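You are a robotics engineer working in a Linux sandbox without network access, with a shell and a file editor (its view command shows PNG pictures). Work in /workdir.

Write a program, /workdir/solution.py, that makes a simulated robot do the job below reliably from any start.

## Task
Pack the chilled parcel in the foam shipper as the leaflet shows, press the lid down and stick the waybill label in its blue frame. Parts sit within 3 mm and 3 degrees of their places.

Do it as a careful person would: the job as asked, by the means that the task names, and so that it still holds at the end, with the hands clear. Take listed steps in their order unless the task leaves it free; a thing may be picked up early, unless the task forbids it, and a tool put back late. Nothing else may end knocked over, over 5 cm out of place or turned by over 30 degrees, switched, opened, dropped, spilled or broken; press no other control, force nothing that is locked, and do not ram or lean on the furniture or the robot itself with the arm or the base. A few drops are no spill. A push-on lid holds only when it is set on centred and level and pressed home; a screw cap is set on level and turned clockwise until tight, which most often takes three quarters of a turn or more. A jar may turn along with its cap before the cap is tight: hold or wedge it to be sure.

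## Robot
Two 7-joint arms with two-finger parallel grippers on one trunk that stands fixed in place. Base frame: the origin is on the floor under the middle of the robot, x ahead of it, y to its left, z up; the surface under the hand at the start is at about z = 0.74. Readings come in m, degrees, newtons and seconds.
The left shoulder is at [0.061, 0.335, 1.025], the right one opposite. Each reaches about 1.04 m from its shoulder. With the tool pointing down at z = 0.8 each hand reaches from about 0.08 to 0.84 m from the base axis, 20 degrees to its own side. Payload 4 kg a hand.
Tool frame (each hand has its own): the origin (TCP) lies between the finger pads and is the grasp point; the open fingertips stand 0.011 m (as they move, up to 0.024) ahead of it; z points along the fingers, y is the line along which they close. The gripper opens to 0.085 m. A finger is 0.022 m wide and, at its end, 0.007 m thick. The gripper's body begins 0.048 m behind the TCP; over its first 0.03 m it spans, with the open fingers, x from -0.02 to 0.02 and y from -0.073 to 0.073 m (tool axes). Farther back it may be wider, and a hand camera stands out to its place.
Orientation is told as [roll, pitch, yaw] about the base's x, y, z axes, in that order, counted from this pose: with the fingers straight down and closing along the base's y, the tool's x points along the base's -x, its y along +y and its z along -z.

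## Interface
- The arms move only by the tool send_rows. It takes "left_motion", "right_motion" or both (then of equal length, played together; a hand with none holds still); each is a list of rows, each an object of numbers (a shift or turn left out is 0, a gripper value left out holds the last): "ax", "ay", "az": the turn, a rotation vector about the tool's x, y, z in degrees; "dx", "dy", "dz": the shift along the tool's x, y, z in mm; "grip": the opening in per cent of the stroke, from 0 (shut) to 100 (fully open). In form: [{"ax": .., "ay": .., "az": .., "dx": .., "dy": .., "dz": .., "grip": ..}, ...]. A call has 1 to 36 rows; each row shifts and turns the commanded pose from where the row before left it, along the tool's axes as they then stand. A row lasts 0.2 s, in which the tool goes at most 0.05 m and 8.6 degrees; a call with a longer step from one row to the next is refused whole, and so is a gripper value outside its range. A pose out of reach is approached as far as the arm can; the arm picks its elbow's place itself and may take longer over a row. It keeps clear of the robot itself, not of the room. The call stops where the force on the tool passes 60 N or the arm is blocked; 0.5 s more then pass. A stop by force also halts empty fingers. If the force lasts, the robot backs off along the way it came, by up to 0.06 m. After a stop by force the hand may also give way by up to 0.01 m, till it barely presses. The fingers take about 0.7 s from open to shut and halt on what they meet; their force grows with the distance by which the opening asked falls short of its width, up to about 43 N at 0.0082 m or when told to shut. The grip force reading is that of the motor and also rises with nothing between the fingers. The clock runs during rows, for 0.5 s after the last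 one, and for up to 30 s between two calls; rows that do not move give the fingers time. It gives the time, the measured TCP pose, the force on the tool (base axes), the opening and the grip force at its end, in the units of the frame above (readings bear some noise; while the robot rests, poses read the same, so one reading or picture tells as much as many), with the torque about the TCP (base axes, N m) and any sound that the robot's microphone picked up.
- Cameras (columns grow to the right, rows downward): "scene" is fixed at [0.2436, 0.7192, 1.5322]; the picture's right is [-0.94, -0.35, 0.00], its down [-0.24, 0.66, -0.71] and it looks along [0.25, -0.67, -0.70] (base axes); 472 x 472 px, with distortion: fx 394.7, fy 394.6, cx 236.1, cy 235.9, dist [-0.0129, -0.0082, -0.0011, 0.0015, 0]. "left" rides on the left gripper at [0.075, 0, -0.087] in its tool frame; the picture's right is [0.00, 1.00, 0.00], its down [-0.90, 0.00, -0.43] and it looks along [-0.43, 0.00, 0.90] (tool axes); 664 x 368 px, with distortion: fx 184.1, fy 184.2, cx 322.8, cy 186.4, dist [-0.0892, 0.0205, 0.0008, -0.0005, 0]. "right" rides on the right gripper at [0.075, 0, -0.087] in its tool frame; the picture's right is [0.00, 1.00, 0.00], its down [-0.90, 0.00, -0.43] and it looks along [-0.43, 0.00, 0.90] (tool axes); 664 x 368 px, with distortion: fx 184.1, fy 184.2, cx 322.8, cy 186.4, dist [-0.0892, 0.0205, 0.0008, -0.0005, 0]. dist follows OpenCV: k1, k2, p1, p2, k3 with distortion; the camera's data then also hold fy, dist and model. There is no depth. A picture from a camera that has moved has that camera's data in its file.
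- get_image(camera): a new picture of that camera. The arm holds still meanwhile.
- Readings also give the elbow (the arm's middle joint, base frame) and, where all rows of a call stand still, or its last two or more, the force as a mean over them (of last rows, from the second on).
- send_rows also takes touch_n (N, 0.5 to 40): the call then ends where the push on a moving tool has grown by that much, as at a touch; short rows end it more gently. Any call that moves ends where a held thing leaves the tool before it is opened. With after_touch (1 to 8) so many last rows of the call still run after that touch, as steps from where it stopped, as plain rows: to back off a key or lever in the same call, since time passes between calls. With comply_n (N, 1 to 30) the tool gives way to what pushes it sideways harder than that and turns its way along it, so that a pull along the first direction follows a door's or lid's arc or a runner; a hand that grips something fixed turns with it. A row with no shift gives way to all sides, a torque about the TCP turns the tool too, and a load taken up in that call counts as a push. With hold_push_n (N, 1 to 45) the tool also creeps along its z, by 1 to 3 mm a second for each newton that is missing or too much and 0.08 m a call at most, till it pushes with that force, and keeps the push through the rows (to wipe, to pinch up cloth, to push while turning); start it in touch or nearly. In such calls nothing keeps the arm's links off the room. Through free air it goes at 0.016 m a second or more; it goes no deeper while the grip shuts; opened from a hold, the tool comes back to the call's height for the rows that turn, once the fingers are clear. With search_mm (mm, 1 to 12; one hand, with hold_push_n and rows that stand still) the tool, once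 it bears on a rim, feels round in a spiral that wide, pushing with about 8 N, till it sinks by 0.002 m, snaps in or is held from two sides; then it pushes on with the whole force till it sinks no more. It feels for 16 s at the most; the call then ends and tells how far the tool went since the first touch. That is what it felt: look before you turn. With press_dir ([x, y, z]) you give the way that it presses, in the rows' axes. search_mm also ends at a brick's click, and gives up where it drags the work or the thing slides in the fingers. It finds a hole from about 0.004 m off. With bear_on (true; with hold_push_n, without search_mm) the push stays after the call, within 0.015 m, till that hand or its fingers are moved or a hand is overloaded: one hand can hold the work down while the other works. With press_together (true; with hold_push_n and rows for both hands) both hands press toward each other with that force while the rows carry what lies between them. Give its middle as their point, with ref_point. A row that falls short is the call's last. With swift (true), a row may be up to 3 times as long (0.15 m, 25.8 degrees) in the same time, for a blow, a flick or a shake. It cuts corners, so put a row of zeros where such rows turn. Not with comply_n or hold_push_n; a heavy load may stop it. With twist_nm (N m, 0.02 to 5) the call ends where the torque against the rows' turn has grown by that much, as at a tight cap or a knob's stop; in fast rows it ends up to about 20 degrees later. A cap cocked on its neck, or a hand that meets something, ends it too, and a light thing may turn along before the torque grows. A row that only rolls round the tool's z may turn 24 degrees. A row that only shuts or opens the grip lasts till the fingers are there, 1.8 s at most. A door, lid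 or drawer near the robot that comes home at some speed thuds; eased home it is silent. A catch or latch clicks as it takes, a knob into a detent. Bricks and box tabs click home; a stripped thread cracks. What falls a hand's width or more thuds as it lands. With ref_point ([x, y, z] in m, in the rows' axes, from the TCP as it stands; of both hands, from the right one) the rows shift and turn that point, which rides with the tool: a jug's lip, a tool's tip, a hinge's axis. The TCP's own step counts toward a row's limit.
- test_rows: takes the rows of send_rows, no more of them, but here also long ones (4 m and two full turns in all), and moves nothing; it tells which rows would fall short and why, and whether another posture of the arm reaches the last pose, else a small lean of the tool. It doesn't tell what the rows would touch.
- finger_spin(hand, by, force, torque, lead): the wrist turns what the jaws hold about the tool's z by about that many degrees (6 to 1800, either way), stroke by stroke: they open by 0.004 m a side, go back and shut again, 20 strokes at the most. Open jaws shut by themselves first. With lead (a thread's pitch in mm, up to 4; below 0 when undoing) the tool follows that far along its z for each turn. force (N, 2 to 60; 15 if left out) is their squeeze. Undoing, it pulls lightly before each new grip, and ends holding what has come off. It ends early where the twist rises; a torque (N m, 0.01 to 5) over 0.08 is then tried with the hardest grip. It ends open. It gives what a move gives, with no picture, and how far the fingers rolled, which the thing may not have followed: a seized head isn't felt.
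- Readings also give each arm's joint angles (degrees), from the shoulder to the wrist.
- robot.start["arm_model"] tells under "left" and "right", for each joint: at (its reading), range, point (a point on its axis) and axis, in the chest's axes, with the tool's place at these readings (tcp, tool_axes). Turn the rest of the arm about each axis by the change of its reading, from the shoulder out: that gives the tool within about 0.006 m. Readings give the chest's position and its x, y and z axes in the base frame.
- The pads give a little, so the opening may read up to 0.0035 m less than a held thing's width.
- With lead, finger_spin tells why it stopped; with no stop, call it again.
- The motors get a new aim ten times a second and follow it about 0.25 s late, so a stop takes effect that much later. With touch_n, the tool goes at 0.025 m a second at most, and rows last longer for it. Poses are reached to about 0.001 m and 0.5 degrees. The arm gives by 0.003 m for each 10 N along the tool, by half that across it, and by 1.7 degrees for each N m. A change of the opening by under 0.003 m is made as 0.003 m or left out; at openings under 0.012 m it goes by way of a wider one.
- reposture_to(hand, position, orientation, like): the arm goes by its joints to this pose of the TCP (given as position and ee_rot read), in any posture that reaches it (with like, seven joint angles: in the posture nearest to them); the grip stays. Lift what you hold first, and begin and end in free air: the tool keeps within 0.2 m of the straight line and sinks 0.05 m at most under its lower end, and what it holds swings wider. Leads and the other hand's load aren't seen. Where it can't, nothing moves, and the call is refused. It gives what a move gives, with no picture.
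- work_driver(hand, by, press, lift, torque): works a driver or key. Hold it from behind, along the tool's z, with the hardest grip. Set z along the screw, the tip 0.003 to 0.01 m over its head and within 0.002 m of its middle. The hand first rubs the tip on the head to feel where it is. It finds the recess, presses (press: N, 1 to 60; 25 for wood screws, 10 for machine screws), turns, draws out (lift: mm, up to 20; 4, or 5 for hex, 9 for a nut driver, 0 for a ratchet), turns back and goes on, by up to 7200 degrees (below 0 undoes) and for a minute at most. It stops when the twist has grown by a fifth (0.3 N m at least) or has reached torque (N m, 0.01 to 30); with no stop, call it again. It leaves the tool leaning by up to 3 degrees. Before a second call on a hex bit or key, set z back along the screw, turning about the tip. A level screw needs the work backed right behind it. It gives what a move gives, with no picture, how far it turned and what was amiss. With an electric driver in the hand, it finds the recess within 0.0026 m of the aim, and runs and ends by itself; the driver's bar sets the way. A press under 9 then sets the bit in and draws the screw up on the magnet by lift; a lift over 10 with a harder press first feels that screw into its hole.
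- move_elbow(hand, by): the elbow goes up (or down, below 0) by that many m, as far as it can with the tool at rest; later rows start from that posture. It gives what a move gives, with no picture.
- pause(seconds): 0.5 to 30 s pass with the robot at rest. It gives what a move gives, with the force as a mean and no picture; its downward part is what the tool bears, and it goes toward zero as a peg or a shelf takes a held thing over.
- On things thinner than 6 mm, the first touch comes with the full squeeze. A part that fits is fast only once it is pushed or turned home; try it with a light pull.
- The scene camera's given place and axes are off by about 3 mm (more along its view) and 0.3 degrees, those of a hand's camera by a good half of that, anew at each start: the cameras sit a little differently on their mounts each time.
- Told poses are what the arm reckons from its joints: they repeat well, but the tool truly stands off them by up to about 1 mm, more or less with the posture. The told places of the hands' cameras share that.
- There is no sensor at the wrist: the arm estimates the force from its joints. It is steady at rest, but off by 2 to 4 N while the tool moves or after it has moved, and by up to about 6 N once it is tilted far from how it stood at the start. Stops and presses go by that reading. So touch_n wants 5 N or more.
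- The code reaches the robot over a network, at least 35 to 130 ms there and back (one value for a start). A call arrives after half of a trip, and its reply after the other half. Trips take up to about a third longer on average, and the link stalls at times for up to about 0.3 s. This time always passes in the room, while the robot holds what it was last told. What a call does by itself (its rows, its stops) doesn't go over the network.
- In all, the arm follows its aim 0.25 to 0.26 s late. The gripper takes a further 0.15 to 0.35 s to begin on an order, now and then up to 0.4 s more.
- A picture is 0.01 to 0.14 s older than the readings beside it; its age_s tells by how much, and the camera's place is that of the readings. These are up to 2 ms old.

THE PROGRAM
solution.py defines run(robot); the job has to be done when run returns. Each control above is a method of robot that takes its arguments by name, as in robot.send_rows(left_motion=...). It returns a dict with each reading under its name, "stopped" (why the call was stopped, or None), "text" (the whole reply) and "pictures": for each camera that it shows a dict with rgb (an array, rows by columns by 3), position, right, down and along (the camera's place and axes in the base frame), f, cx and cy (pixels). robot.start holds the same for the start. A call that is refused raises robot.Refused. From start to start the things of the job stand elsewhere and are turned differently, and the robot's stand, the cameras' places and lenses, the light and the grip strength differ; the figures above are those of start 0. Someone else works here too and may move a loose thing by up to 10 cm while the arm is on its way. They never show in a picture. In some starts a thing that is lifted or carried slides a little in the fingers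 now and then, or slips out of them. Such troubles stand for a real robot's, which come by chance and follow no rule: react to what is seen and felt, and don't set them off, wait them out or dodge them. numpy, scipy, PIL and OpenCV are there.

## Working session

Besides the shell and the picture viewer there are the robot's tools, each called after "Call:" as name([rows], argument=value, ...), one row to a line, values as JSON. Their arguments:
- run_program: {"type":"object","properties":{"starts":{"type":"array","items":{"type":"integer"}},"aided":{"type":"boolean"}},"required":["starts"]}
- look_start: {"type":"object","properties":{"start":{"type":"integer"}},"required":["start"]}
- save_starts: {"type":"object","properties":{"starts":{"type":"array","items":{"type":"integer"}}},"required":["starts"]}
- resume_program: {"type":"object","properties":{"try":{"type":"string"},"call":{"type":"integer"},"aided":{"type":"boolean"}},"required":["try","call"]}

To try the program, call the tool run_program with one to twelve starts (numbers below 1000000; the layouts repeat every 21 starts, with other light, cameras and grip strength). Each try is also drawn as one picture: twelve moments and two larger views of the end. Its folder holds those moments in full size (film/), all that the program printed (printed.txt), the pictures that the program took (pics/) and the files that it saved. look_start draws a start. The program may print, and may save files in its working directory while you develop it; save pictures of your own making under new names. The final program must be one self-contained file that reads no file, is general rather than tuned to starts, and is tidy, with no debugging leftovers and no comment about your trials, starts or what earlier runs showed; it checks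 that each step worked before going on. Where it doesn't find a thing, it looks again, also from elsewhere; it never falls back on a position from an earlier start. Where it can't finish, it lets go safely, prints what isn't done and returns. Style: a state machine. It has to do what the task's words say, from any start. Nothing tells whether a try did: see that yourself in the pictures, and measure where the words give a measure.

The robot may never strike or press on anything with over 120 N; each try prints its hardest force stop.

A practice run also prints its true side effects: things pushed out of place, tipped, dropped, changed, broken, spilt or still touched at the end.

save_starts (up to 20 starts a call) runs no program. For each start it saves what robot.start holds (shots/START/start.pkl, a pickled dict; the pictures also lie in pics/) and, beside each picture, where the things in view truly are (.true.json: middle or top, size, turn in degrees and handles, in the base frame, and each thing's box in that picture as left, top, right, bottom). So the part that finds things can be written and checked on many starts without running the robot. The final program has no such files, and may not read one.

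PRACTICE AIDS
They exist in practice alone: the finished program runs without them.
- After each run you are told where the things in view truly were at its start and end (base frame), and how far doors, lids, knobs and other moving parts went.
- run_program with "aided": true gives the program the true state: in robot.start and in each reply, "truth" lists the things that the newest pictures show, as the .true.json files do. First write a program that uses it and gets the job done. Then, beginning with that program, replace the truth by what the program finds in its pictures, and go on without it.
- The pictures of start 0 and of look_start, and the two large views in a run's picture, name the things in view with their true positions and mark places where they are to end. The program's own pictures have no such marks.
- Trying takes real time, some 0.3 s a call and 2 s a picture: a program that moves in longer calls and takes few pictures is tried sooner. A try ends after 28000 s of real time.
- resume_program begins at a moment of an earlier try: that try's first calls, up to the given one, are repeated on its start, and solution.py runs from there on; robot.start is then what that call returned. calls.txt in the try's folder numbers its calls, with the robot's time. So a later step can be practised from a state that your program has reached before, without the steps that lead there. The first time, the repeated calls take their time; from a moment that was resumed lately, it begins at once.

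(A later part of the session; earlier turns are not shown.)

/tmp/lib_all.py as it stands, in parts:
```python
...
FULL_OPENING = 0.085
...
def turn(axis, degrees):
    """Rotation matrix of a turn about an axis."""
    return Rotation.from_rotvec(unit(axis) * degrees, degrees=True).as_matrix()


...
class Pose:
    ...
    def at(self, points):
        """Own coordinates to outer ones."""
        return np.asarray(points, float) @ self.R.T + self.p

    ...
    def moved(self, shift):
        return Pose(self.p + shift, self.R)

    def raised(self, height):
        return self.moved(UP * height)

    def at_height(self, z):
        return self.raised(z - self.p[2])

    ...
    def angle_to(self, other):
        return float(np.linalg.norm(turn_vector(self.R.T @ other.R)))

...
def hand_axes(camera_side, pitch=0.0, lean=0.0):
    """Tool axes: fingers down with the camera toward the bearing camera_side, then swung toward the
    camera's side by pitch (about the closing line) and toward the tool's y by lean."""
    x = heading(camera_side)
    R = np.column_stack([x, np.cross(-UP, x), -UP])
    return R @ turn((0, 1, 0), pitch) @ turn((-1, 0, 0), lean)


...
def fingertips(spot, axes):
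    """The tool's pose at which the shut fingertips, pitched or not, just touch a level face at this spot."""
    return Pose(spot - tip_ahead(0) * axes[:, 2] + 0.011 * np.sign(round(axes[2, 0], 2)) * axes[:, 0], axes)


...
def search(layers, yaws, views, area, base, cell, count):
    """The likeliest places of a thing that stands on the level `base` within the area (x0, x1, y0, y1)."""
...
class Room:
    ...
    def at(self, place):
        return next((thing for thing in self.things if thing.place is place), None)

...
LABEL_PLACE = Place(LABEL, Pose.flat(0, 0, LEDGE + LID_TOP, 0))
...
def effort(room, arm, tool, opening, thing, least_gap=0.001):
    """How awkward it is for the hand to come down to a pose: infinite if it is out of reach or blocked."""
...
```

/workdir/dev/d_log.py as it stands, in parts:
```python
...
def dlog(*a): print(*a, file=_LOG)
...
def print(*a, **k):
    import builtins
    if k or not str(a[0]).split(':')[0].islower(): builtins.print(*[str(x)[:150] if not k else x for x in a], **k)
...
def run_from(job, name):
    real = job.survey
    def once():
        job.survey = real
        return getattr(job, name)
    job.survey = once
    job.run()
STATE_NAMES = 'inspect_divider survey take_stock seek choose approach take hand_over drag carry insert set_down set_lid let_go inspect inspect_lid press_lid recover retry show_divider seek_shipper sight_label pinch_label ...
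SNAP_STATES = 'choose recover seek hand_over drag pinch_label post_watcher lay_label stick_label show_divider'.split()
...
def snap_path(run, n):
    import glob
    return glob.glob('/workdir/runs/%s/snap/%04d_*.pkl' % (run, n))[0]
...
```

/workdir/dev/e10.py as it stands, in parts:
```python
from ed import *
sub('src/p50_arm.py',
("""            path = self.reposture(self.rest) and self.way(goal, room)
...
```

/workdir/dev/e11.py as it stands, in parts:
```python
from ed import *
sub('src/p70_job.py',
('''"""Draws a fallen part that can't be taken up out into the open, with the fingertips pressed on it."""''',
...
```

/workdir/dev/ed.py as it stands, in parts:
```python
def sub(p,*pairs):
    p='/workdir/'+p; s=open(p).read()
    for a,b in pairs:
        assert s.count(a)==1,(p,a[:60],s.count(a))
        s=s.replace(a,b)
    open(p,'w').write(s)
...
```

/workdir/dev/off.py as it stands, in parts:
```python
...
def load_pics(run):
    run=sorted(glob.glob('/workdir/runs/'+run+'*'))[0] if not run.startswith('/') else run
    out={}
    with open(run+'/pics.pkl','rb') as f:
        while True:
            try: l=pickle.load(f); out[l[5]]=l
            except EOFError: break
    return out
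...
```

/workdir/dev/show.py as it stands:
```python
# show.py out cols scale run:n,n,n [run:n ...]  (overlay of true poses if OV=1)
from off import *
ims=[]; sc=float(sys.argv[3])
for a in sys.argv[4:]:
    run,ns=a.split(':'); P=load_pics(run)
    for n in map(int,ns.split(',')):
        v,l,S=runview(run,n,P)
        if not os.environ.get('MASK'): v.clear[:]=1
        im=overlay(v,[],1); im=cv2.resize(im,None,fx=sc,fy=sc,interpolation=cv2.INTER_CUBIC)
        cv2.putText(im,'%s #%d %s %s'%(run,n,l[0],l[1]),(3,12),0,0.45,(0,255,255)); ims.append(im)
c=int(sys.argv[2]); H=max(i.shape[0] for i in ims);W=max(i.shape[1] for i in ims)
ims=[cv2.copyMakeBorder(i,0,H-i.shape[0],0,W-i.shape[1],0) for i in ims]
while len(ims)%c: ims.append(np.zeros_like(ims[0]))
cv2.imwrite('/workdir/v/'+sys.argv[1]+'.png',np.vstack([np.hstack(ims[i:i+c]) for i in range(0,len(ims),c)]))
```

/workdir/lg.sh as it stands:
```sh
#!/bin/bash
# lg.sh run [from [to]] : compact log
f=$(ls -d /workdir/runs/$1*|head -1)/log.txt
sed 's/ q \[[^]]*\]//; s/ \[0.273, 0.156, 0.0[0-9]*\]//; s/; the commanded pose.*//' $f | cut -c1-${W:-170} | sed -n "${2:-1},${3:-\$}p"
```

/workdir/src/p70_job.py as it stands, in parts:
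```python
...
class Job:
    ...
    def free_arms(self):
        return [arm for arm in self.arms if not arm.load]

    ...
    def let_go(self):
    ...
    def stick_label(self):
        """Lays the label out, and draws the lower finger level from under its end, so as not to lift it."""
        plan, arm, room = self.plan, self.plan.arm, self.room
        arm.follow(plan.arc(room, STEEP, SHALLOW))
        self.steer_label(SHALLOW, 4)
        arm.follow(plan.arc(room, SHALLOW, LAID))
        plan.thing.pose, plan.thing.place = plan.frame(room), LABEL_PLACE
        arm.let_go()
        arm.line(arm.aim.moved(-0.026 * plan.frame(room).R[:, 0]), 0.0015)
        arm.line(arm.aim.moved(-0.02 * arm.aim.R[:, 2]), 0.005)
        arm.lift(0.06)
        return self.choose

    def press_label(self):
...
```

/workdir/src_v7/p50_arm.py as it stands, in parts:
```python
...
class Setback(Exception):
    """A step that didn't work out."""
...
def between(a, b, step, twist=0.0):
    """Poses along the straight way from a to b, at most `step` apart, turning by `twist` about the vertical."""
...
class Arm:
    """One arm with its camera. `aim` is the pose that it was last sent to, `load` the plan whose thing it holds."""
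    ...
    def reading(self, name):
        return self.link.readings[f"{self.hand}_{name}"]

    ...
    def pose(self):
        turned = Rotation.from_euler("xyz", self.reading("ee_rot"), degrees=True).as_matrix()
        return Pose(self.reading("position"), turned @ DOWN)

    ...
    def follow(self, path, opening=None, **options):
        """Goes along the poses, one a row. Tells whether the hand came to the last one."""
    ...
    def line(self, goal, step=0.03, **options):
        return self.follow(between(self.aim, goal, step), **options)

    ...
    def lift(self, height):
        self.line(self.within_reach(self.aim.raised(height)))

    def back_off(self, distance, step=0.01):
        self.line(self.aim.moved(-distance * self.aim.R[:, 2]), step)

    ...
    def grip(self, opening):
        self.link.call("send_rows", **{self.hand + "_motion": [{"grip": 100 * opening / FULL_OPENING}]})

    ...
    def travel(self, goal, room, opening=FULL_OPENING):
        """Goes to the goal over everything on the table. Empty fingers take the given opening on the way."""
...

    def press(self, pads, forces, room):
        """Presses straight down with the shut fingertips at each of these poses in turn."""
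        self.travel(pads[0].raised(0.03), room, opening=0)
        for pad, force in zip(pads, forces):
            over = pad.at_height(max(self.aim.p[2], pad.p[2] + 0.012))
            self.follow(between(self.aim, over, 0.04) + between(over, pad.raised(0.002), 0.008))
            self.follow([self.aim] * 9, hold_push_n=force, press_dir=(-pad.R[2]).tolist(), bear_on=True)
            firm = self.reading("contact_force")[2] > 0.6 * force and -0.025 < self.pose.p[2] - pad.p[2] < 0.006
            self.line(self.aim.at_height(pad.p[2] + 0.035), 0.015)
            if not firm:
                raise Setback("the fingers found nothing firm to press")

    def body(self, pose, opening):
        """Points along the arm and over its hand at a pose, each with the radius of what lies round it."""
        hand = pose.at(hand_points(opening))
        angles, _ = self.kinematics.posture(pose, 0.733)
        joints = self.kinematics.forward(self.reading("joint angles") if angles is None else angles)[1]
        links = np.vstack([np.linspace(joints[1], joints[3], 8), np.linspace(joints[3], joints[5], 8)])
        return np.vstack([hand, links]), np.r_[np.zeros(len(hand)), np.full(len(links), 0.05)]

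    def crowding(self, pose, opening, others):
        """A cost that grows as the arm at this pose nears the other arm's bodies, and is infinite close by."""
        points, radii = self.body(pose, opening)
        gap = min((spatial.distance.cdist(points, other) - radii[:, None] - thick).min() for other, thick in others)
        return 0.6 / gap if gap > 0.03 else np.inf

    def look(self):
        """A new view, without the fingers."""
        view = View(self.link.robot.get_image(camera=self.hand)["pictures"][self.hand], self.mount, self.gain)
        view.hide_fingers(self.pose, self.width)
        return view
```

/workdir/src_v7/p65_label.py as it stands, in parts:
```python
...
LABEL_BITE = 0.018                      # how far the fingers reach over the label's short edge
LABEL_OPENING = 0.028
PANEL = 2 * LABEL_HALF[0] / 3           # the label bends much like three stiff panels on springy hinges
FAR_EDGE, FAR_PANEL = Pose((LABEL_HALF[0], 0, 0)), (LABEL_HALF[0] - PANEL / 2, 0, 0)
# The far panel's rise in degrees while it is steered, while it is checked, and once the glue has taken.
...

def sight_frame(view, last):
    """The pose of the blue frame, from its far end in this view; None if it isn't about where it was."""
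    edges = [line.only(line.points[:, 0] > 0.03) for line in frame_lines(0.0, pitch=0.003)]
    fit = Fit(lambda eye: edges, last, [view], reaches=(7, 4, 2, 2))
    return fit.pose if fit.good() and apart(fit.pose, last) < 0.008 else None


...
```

```bash
cd /workdir && python3 - <<'E'
import glob,re,collections
C=collections.defaultdict(collections.Counter)
for f in glob.glob('runs/0[678]*/log.txt'):
    st=None
    for l in open(f):
        if l.startswith('== '): st=l.split()[1]
        m=re.search(r' send_ .* w ([-\d.e]+) ([\d.]+)',l)
        if m and float(m.group(2))>10 and st in('lay_label','press_label','press_lid','pinch_label'): C[st][m.group(1)]+=1
for k,v in C.items(): print(k,sorted(v.items()))
E
```

```text
press_lid [('0.0', 490), ('0.0281', 1), ('0.0284', 3)]
pinch_label [('0.0003', 36), ('0.0004', 63), ('0.0005', 19), ('0.0006', 1), ('0.0007', 6), ('0.0008', 11), ('0.0009', 3), ('0.0012', 1), ('0.0015', 1)]
lay_label [('0.0003', 43), ('0.0004', 72), ('0.0005', 25)]
press_label [('0.0', 2116), ('0.0003', 23)]
```

```bash
cd /workdir && cp -r src src_v8 && cat dev/ed.py && cd dev && python3 - <<'E'
from ed import *
sub('src/p50_arm.py',
('''    def press(self, pads, forces, room):
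        """Presses straight down with the shut fingertips at each of these poses in turn."""
        self.travel(pads[0].raised(0.03), room, opening=0)
        for pad, force in zip(pads, forces):
            over = pad.at_height(max(self.aim.p[2], pad.p[2] + 0.012))
            self.follow(between(self.aim, over, 0.04) + between(over, pad.raised(0.002), 0.008))
            self.follow([self.aim] * 9, hold_push_n=force, press_dir=(-pad.R[2]).tolist(), bear_on=True)
            firm = self.reading("contact_force")[2] > 0.6 * force and -0.025 < self.pose.p[2] - pad.p[2] < 0.006
''','''    def bear_on(self, pad, force):
        """Presses straight down with the shut fingertips at this pose, and stays. Tells whether it feels firm."""
        over = pad.at_height(max(self.aim.p[2], pad.p[2] + 0.012))
        self.follow(between(self.aim, over, 0.04) + between(over, pad.raised(0.002), 0.008))
        self.follow([self.aim] * 9, hold_push_n=force, press_dir=(-pad.R[2]).tolist(), bear_on=True)
        return self.reading("contact_force")[2] > 0.6 * force and -0.025 < self.pose.p[2] - pad.p[2] < 0.006

    def press(self, pads, forces, room):
        """Presses at each of these poses in turn."""
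        self.travel(pads[0].raised(0.03), room, opening=0)
        for pad, force in zip(pads, forces):
            firm = self.bear_on(pad, force)
'''))
sub('src/p65_label.py',
('''LABEL_OPENING = 0.028
''','''LABEL_OPENING = 0.028
LABEL_FELT = 0.00015                    # shut fingers read more than this with the label between them
'''),
('''def sight_frame(view, last):''','''def pinning(room, arm, plan):
    """The pose at which the arm's fingertips hold the label's far panel down, clear of the other arm; or None."""
    frame, bodies, options = plan.frame(room), [plan.arm.body(plan.arm.aim, plan.release)], [(np.inf, None)]
    for side, pitch in itertools.product(range(60, 301, 15), (0, 10, 20, 32)):
        pad = fingertips(frame.at(FAR_PANEL), hand_axes(frame.yaw + side, pitch))
        cost = pitch / 4 + arm.aim.angle_to(pad) / 10 + effort(room, arm, pad.raised(0.005), 0.0, plan.thing)
        if np.isfinite(cost):
            options.append((cost + 2 * arm.crowding(pad, 0.0, bodies), pad))
    return min(options, key=first)[1]


def sight_frame(view, last):'''))
sub('src/p70_job.py',
('''        """Lays the label out, and draws the lower finger level from under its end, so as not to lift it."""
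''','''        """Lays the label out, till the glue of its far panel takes."""
'''),
('''        plan.thing.pose, plan.thing.place = plan.frame(room), LABEL_PLACE
        arm.let_go()
        arm.line(arm.aim.moved(-0.026 * plan.frame(room).R[:, 0]), 0.0015)
        arm.line(arm.aim.moved(-0.02 * arm.aim.R[:, 2]), 0.005)
        arm.lift(0.06)
        return self.choose
''','''        return self.free_finger

    def free_finger(self):
        """Draws the lower finger level from under the label, which clings to it, while the watcher holds that down."""
        plan, arm, room, watcher = self.plan, self.plan.arm, self.room, self.free_arms()[0]
        post, pad = watcher.aim, pinning(room, watcher, plan)
        if pad and watcher.line(pad.raised(0.025), 0.015, opening=0):
            watcher.bear_on(pad, 12)
        arm.let_go()
        arm.line(arm.aim.moved(-0.026 * plan.frame(room).R[:, 0]), 0.0015)
        arm.back_off(0.02, 0.005)
        arm.lift(0.06)
        watcher.line(watcher.aim.raised(0.03), 0.01)
        watcher.line(post, 0.02, opening=FULL_OPENING)
        arm.grip(0)
        if arm.width > LABEL_FELT:
            arm.load = plan
            raise Setback("the label still clings to the finger")
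        plan.thing.pose, plan.thing.place = plan.frame(room), LABEL_PLACE
        return self.choose
'''))
E
cd /workdir; sed -i "s/stick_label press_label inspect_label finish/stick_label free_finger press_label inspect_label finish/" dev/d_log.py
cat > dev/x41.py <<'E'
RESUME = (snap_path('082_start72', 343), 'stick_label')
_lg = Arm.let_go
def _let_go(self):
    other = [a for a in JOB[0].arms if a is not self][0]
    dlog('-- pinned'); other.look(); _lg(self)
Arm.let_go = _let_go
JOB = []
def HOOK(job, spy):
    JOB.append(job)
    spy.n = 348
    job.plan.arm.aim = job.plan.arm.pose
    run_from(job, 'free_finger')
E
./mk.sh dev/x41.py; awk 'length>120' src/*.py
```

```text
def sub(p,*pairs):
    p='/workdir/'+p; s=open(p).read()
    for a,b in pairs:
        assert s.count(a)==1,(p,a[:60],s.count(a))
        s=s.replace(a,b)
    open(p,'w').write(s)
def cut(p,a,b,new):
    p='/workdir/'+p; s=open(p).read(); i=s.index(a); j=s.index(b,i) if b else len(s)
    open(p,'w').write(s[:i]+new+s[j:])
```

Call:
resume_program(try="082_start72", call=348, aided=true)

```text
start 72: the program ran to its end; ended at 651 s after 68 calls; force stops 0; side effects: none; picture: runs/085_start72/film.png
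truly, at the start (base frame, m): foam shipper middle [0.397, -0.002, 0.771], turned 4.0 degrees; long divider middle [0.763, -0.02, 0.767], turned -90.0 degrees; short divider middle [0.725, -0.02, 0.767], turned -90.0 degrees; short divider middle [0.687, -0.02, 0.767], turned -90.0 degrees; chilli sauce bottle middle [0.34, -0.158, 0.779], turned 86.0 degrees; honey bottle middle [0.607, -0.15, 0.779], turned -146.0 degrees; chilli sauce bottle middle [0.609, -0.4, 0.779], turned -125.0 degrees; chilli sauce bottle middle [0.46, -0.381, 0.779], turned -177.0 degrees; honey bottle middle [0.512, -0.234, 0.779], turned 153.0 degrees; chilli sauce bottle middle [0.459, -0.143, 0.779], turned -68.0 degrees; ice brick middle [0.385, 0.226, 0.774], turned 61.0 degrees; ice brick middle [0.713, 0.382, 0.774], turned -1.0 degrees; ice brick middle [0.646, 0.362, 0.774], turned -121.0 degrees; ice brick middle [0.848, 0.337, 0.774], turned -26.0 degrees; foam lid middle [0.603, 0.227, 0.777], turned -8.0 degrees; waybill label middle [0.731, -0.292, 0.815], turned -89.0 degrees
truly, at the end (base frame, m): foam shipper middle [0.4, -0.001, 0.771], turned 4.0 degrees; foam lid middle [0.401, 0.0, 0.831], turned 4.0 degrees; waybill label middle [0.402, 0.0, 0.85], turned 94.0 degrees; platen roller middle [0.495, -0.57, 0.755], turned -90.0 degrees; print head middle [0.555, -0.55, 0.765], turned -90.0 degrees; post cap middle [0.355, 0.589, 0.747], turned -90.0 degrees; code plate middle [0.475, 0.62, 0.763], turned -90.0 degrees; shelf divider middle [0.59, 0.592, 0.768], turned -90.0 degrees; post cap middle [0.355, 0.645, 0.747], turned -90.0 degrees; roll cover middle [0.66, -0.545, 0.785], turned -90.0 degrees; shelf divider middle [0.59, 0.632, 0.768], turned -90.0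 degrees; post cap middle [0.355, 0.701, 0.747], turned -90.0 degrees; shelf divider middle [0.59, 0.672, 0.768], turned -90.0 degrees; code plate middle [0.475, 0.724, 0.763], turned -90.0 degrees; shelf divider middle [0.59, 0.712, 0.768], turned -90.0 degrees; shelf divider middle [0.59, 0.752, 0.768], turned -90.0 degrees
The parcel is packed, shut and labelled.
```

```bash
cd /workdir && W=190 ./lg.sh 085 1 32; ./lg.sh 085 | tail -9; cd dev; python3 - <<'E'
from off import *
P=load_pics('085_start72'); print(sorted(P))
E
python3 show.py pin 2 1.2 085_start72:$(python3 -c "
from off import *
print(','.join(map(str,sorted(load_pics('085_start72')))))")
```

```text
== free_finger #348 t525.3 
  #349 t529.0 send_ l n14 [0.3514, -0.0006, 0.9006] F [-0.8, -0.8, 0.7] w 0.0 34.0 
  #350 t530.5 send_ l n5 [0.3515, 0.0002, 0.8767] F [-0.9, -0.2, 0.2] w 0.0 33.5 
  #351 t533.1 send_ l n10 [0.3524, -0.0004, 0.8672] F [-1.8, 1.7, 11.4] w 0.0 32.6 
-- pinned
  #352 pic left | label-lid [9.0, 0.4, 38.0] yaw 0.0 tilt 20 z [0.841, 0.892] lid tilt 0 | lid true-believed [2.4, -1.2, -3.0]
  #353 t534.8 send_ r n1 [0.4476, 0.0011, 0.8978] F [1.2, 0.4, 1.9] w 0.0119 0.1 
  #354 t539.2 send_ r n19 [0.4726, 0.0023, 0.8982] F [0.4, 1.0, 1.7] w 0.0119 0.1 
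  #355 t540.8 send_ r n5 [0.4841, 0.0029, 0.9147] F [1.7, 1.7, 0.5] w 0.0119 0.0 
  #356 t543.2 send_ r n3 [0.485, 0.003, 0.9591] F [1.7, 2.2, 1.4] w 0.0119 0.1 right hand out of reach, approached as far as the arm can: row 2 (row 2: joint 6 at its end (1 is at the should
  #357 t544.8 send_ l n5 [0.3523, -0.0006, 0.8909] F [-0.7, -0.2, -0.1] w 0.0 33.5 
  #358 t547.5 send_ l n11 [0.3392, 0.186, 0.9097] F [-0.9, -0.8, 2.0] w 0.0851 0.0 
  #359 t548.7 send_ r n1 [0.4849, 0.0032, 0.9593] F [2.2, 0.6, 0.6] w 0.0 34.0 
== choose #359 t548.7 
== press_label #359 t548.7 
  #361 t553.5 send_ l n19 [0.4188, 0.4507, 1.0194] F [-0.7, -0.2, 1.4] w 0.0851 0.0 
  #363 t555.6 send_ r n6 [0.3708, -0.0024, 0.9041] F [0.6, 0.5, -0.3] w 0.0 34.8 
  #364 t557.5 send_ r n6 [0.3704, -0.003, 0.8761] F [1.4, 0.4, 0.1] w 0.0 34.5 
  #365 t560.0 send_ r n10 [0.371, -0.0021, 0.8674] F [-1.2, -2.5, 11.7] w 0.0 32.7 
  #366 t561.5 send_ r n4 [0.3704, -0.0029, 0.9034] F [-0.8, 0.6, -1.4] w 0.0 34.0 
  #367 t563.2 send_ r n6 [0.3728, -0.0364, 0.8758] F [1.0, -0.2, 0.2] w 0.0 34.4 
  #368 t565.8 send_ r n10 [0.3736, -0.036, 0.8668] F [-1.9, -1.6, 12.0] w 0.0 32.6 
  #369 t567.2 send_ r n4 [0.3734, -0.0366, 0.9042] F [0.7, 0.7, -0.5] w 0.0 34.3 
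  #370 t569.2 send_ r n7 [0.3678, 0.0314, 0.875] F [1.1, 0.7, 0.8] w 0.0 34.6 
  #371 t571.8 send_ r n10 [0.368, 0.0326, 0.8674] F [-0.3, 0.0, 10.6] w 0.0 32.4 
  #372 t573.3 send_ r n4 [0.3687, 0.0312, 0.9024] F [0.8, 0.7, -1.3] w 0.0 34.4 
  #373 t575.3 send_ r n7 [0.3444, -0.0041, 0.8758] F [0.6, 0.3, 0.6] w 0.0 34.1 
  #374 t577.9 send_ r n10 [0.3441, -0.0031, 0.8661] F [0.8, 0.4, 10.0] w 0.0 34.1 
  #375 t579.3 send_ r n4 [0.3443, -0.0039, 0.9043] F [-0.1, 1.1, -0.9] w 0.0 34.1 
  #376 t581.1 send_ r n6 [0.3468, -0.0386, 0.8754] F [1.2, 1.6, -0.3] w 0.0 34.7 
  #377 t583.7 send_ r n10 [0.3474, -0.0379, 0.8666] F [0.0, 0.9, 10.9] w 0.0 32.6 
  #378 t585.1 send_ r n4 [0.3473, -0.0382, 0.9032] F [0.5, 1.0, -0.2] w 0.0 34.0 
== choose #411 t646.2 
== inspect_label #411 t646.2 
  #413 t647.5 send_ r n2 [0.4029, -0.0292, 0.9436] F [0.5, 0.1, 0.8] w 0.0851 0.0 
  #414 pic right | label-lid [-1.0, 0.1, 19.0] yaw 0.0 tilt 0 z [0.85, 0.851] lid tilt 0 | lid true-believed [0.3, -0.6, -0.0]
     fit[sight_frame] share 1.00 n129 shift [0.1, -0.1, 0.0] turn 0.1
     match [-0.6, -0.2, 0.2, -0.6] 0.97
== finish #414 t647.5 
  #416 t651.2 send_ r n13 [0.4215, -0.4502, 1.0205] F [0.7, 0.8, -0.6] w 0.0851 0.0 
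== end t651.2
[352, 411, 414]
```

View /workdir/v/pin.png

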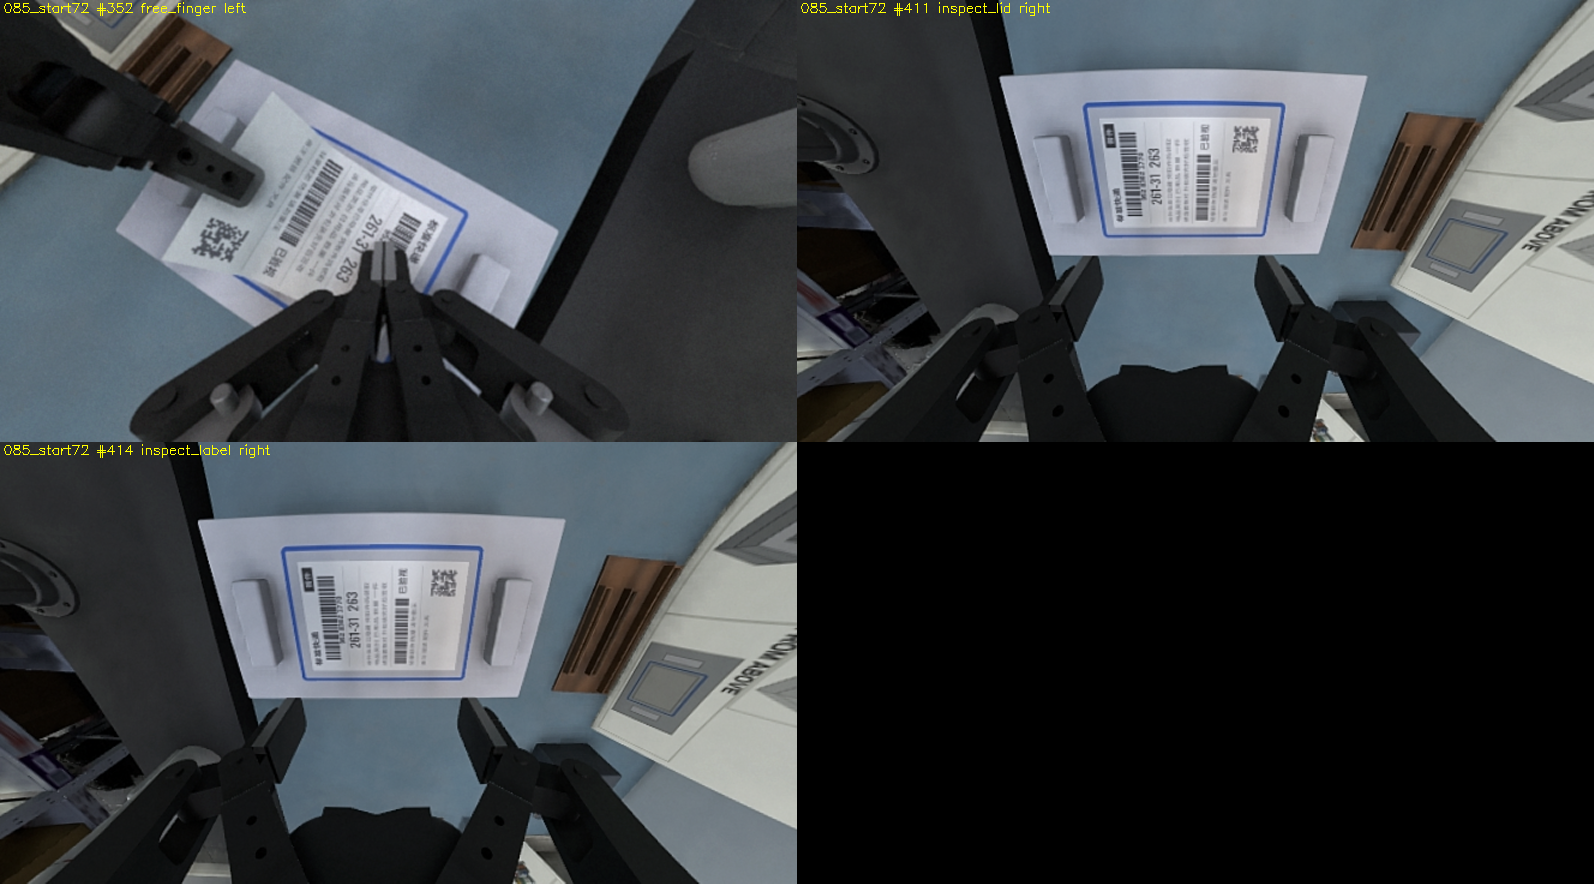

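```bash
cd /workdir/dev && python3 - <<'E'
from ed import *
sub('src/p70_job.py',
('''        if pad and watcher.line(pad.raised(0.025), 0.015, opening=0):
            watcher.bear_on(pad, 12)
''','''        over = pad.raised(0.03) if pad else post
        if pad and watcher.line(over, 0.015, opening=0):
            watcher.bear_on(pad, 12)
'''),
('''        watcher.line(watcher.aim.raised(0.03), 0.01)
        watcher.line(post, 0.02, opening=FULL_OPENING)
''','''        watcher.follow(between(watcher.aim, over, 0.01) + between(over, post, 0.02))
'''))
E
cd /workdir; sed -i "s/'082_start72', 343/'082_start76', 349/; s/spy.n = 348/spy.n = 352/" dev/x41.py; ./mk.sh dev/x41.py; awk 'length>120' src/*.py; grep -n "^35[0-4] " runs/082_start76/calls.txt
```

```text
350:350 516.9 s send_rows
351:351 517.0 s get_image
352:352 520.0 s send_rows
353:353 521.7 s send_rows
354:354 526.1 s send_rows
```

Call:
resume_program(try="082_start76", call=352, aided=true)

```text
start 76: the program ran to its end; ended at 640 s after 67 calls; force stops 0; side effects: none; picture: runs/086_start76/film.png
truly, at the start (base frame, m): foam shipper middle [0.579, -0.067, 0.771], turned 85.0 degrees; long divider middle [0.763, -0.07, 0.767], turned -90.0 degrees; short divider middle [0.725, -0.07, 0.767], turned -90.0 degrees; short divider middle [0.687, -0.07, 0.767], turned -90.0 degrees; chilli sauce bottle middle [0.427, -0.178, 0.779], turned 118.0 degrees; honey bottle middle [0.295, -0.296, 0.779], turned 106.0 degrees; chilli sauce bottle middle [0.524, -0.349, 0.779], turned 13.0 degrees; chilli sauce bottle middle [0.603, -0.365, 0.779], turned 15.0 degrees; honey bottle middle [0.375, -0.505, 0.779], turned -151.0 degrees; chilli sauce bottle middle [0.619, -0.274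, 0.779], turned -178.0 degrees; ice brick middle [0.759, 0.308, 0.774], turned -58.0 degrees; ice brick middle [0.87, 0.249, 0.774], turned 100.0 degrees; ice brick middle [0.683, 0.326, 0.774], turned -80.0 degrees; ice brick middle [0.596, 0.335, 0.774], turned -22.0 degrees; foam lid middle [0.573, 0.197, 0.777], turned 1.0 degrees; waybill label middle [0.723, -0.392, 0.815], turned -91.0 degrees
truly, at the end (base frame, m): foam shipper middle [0.584, -0.066, 0.771], turned 85.0 degrees; foam lid middle [0.584, -0.066, 0.831], turned -95.0 degrees; waybill label middle [0.584, -0.067, 0.85], turned -5.0 degrees; code plate middle [0.475, 0.57, 0.763], turned -90.0 degrees; post cap middle [0.355, 0.539, 0.747], turned -90.0 degrees; post cap middle [0.355, 0.595, 0.747], turned -90.0 degrees; shelf divider middle [0.59, 0.542, 0.768], turned -90.0 degrees; print head middle [0.555, -0.6, 0.765], turned -90.0 degrees; platen roller middle [0.495, -0.62, 0.755], turned -90.0 degrees; shelf divider middle [0.59, 0.582, 0.768], turned -90.0 degrees; code plate middle [0.475, 0.674, 0.763], turned -90.0 degrees; shelf divider middle [0.59, 0.622, 0.768], turned -90.0 degrees; roll cover middle [0.66, -0.595, 0.785], turned -90.0 degrees; shelf divider middle [0.59, 0.662, 0.768], turned -90.0 degrees; shelf divider middle [0.59, 0.702, 0.768], turned -90.0 degrees; label feeder middle [0.741, -0.392, 0.777], turned -91.0 degrees
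The parcel is packed, shut and labelled.
```

```bash
cd /workdir && W=170 ./lg.sh 086 1 14; cat src/p*.py > solution.py && python3 -m py_compile solution.py && awk 'length>120' solution.py | wc -l; python3 -m pyflakes solution.py 2>&1 | head; grep -n "dlog\|pickle\|open(" solution.py; wc -l solution.py; rm -rf src_v8; cp -r src src_v8
```

```text
== free_finger #352 t520.0 
  #353 t522.4 send_ l n8 [0.585, -0.0208, 0.9051] F [-2.9, 0.6, -2.0] w 0.0 17.8 
  #354 t524.1 send_ l n6 [0.5851, -0.021, 0.8776] F [-2.2, -0.8, -1.1] w 0.0 17.4 
  #355 t526.7 send_ l n10 [0.5863, -0.021, 0.8673] F [-3.1, -0.8, 8.7] w 0.0 19.8 
-- pinned
  #356 pic left | label-lid [6.1, -0.5, 35.0] yaw 0.0 tilt 17 z [0.841, 0.884] lid tilt 0 | lid true-believed [0.0, -0.9, -4.0]
  #357 t528.3 send_ r n1 [0.5765, -0.1262, 0.8891] F [-1.1, -0.3, 0.4] w 0.012 0.1 
  #358 t532.7 send_ r n19 [0.5739, -0.1516, 0.8887] F [-1.0, -0.5, -0.1] w 0.012 0.0 
  #359 t534.5 send_ r n6 [0.5727, -0.1654, 0.9023] F [0.3, -0.4, 1.0] w 0.012 0.1 
  #360 t535.8 send_ r n3 [0.5727, -0.1653, 0.9627] F [-0.3, -1.6, 0.4] w 0.012 0.0 
  #361 t538.4 send_ l n10 [0.5923, 0.0765, 0.9006] F [-3.6, -1.5, -0.6] w 0.0 17.5 
  #362 t539.5 send_ r n1 [0.5728, -0.1653, 0.9626] F [-0.3, -1.8, 0.6] w 0.0 24.2 
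== choose #362 t539.5 
== press_label #362 t539.5 
0
python3.13: No module named pyflakes
2494 solution.py
```

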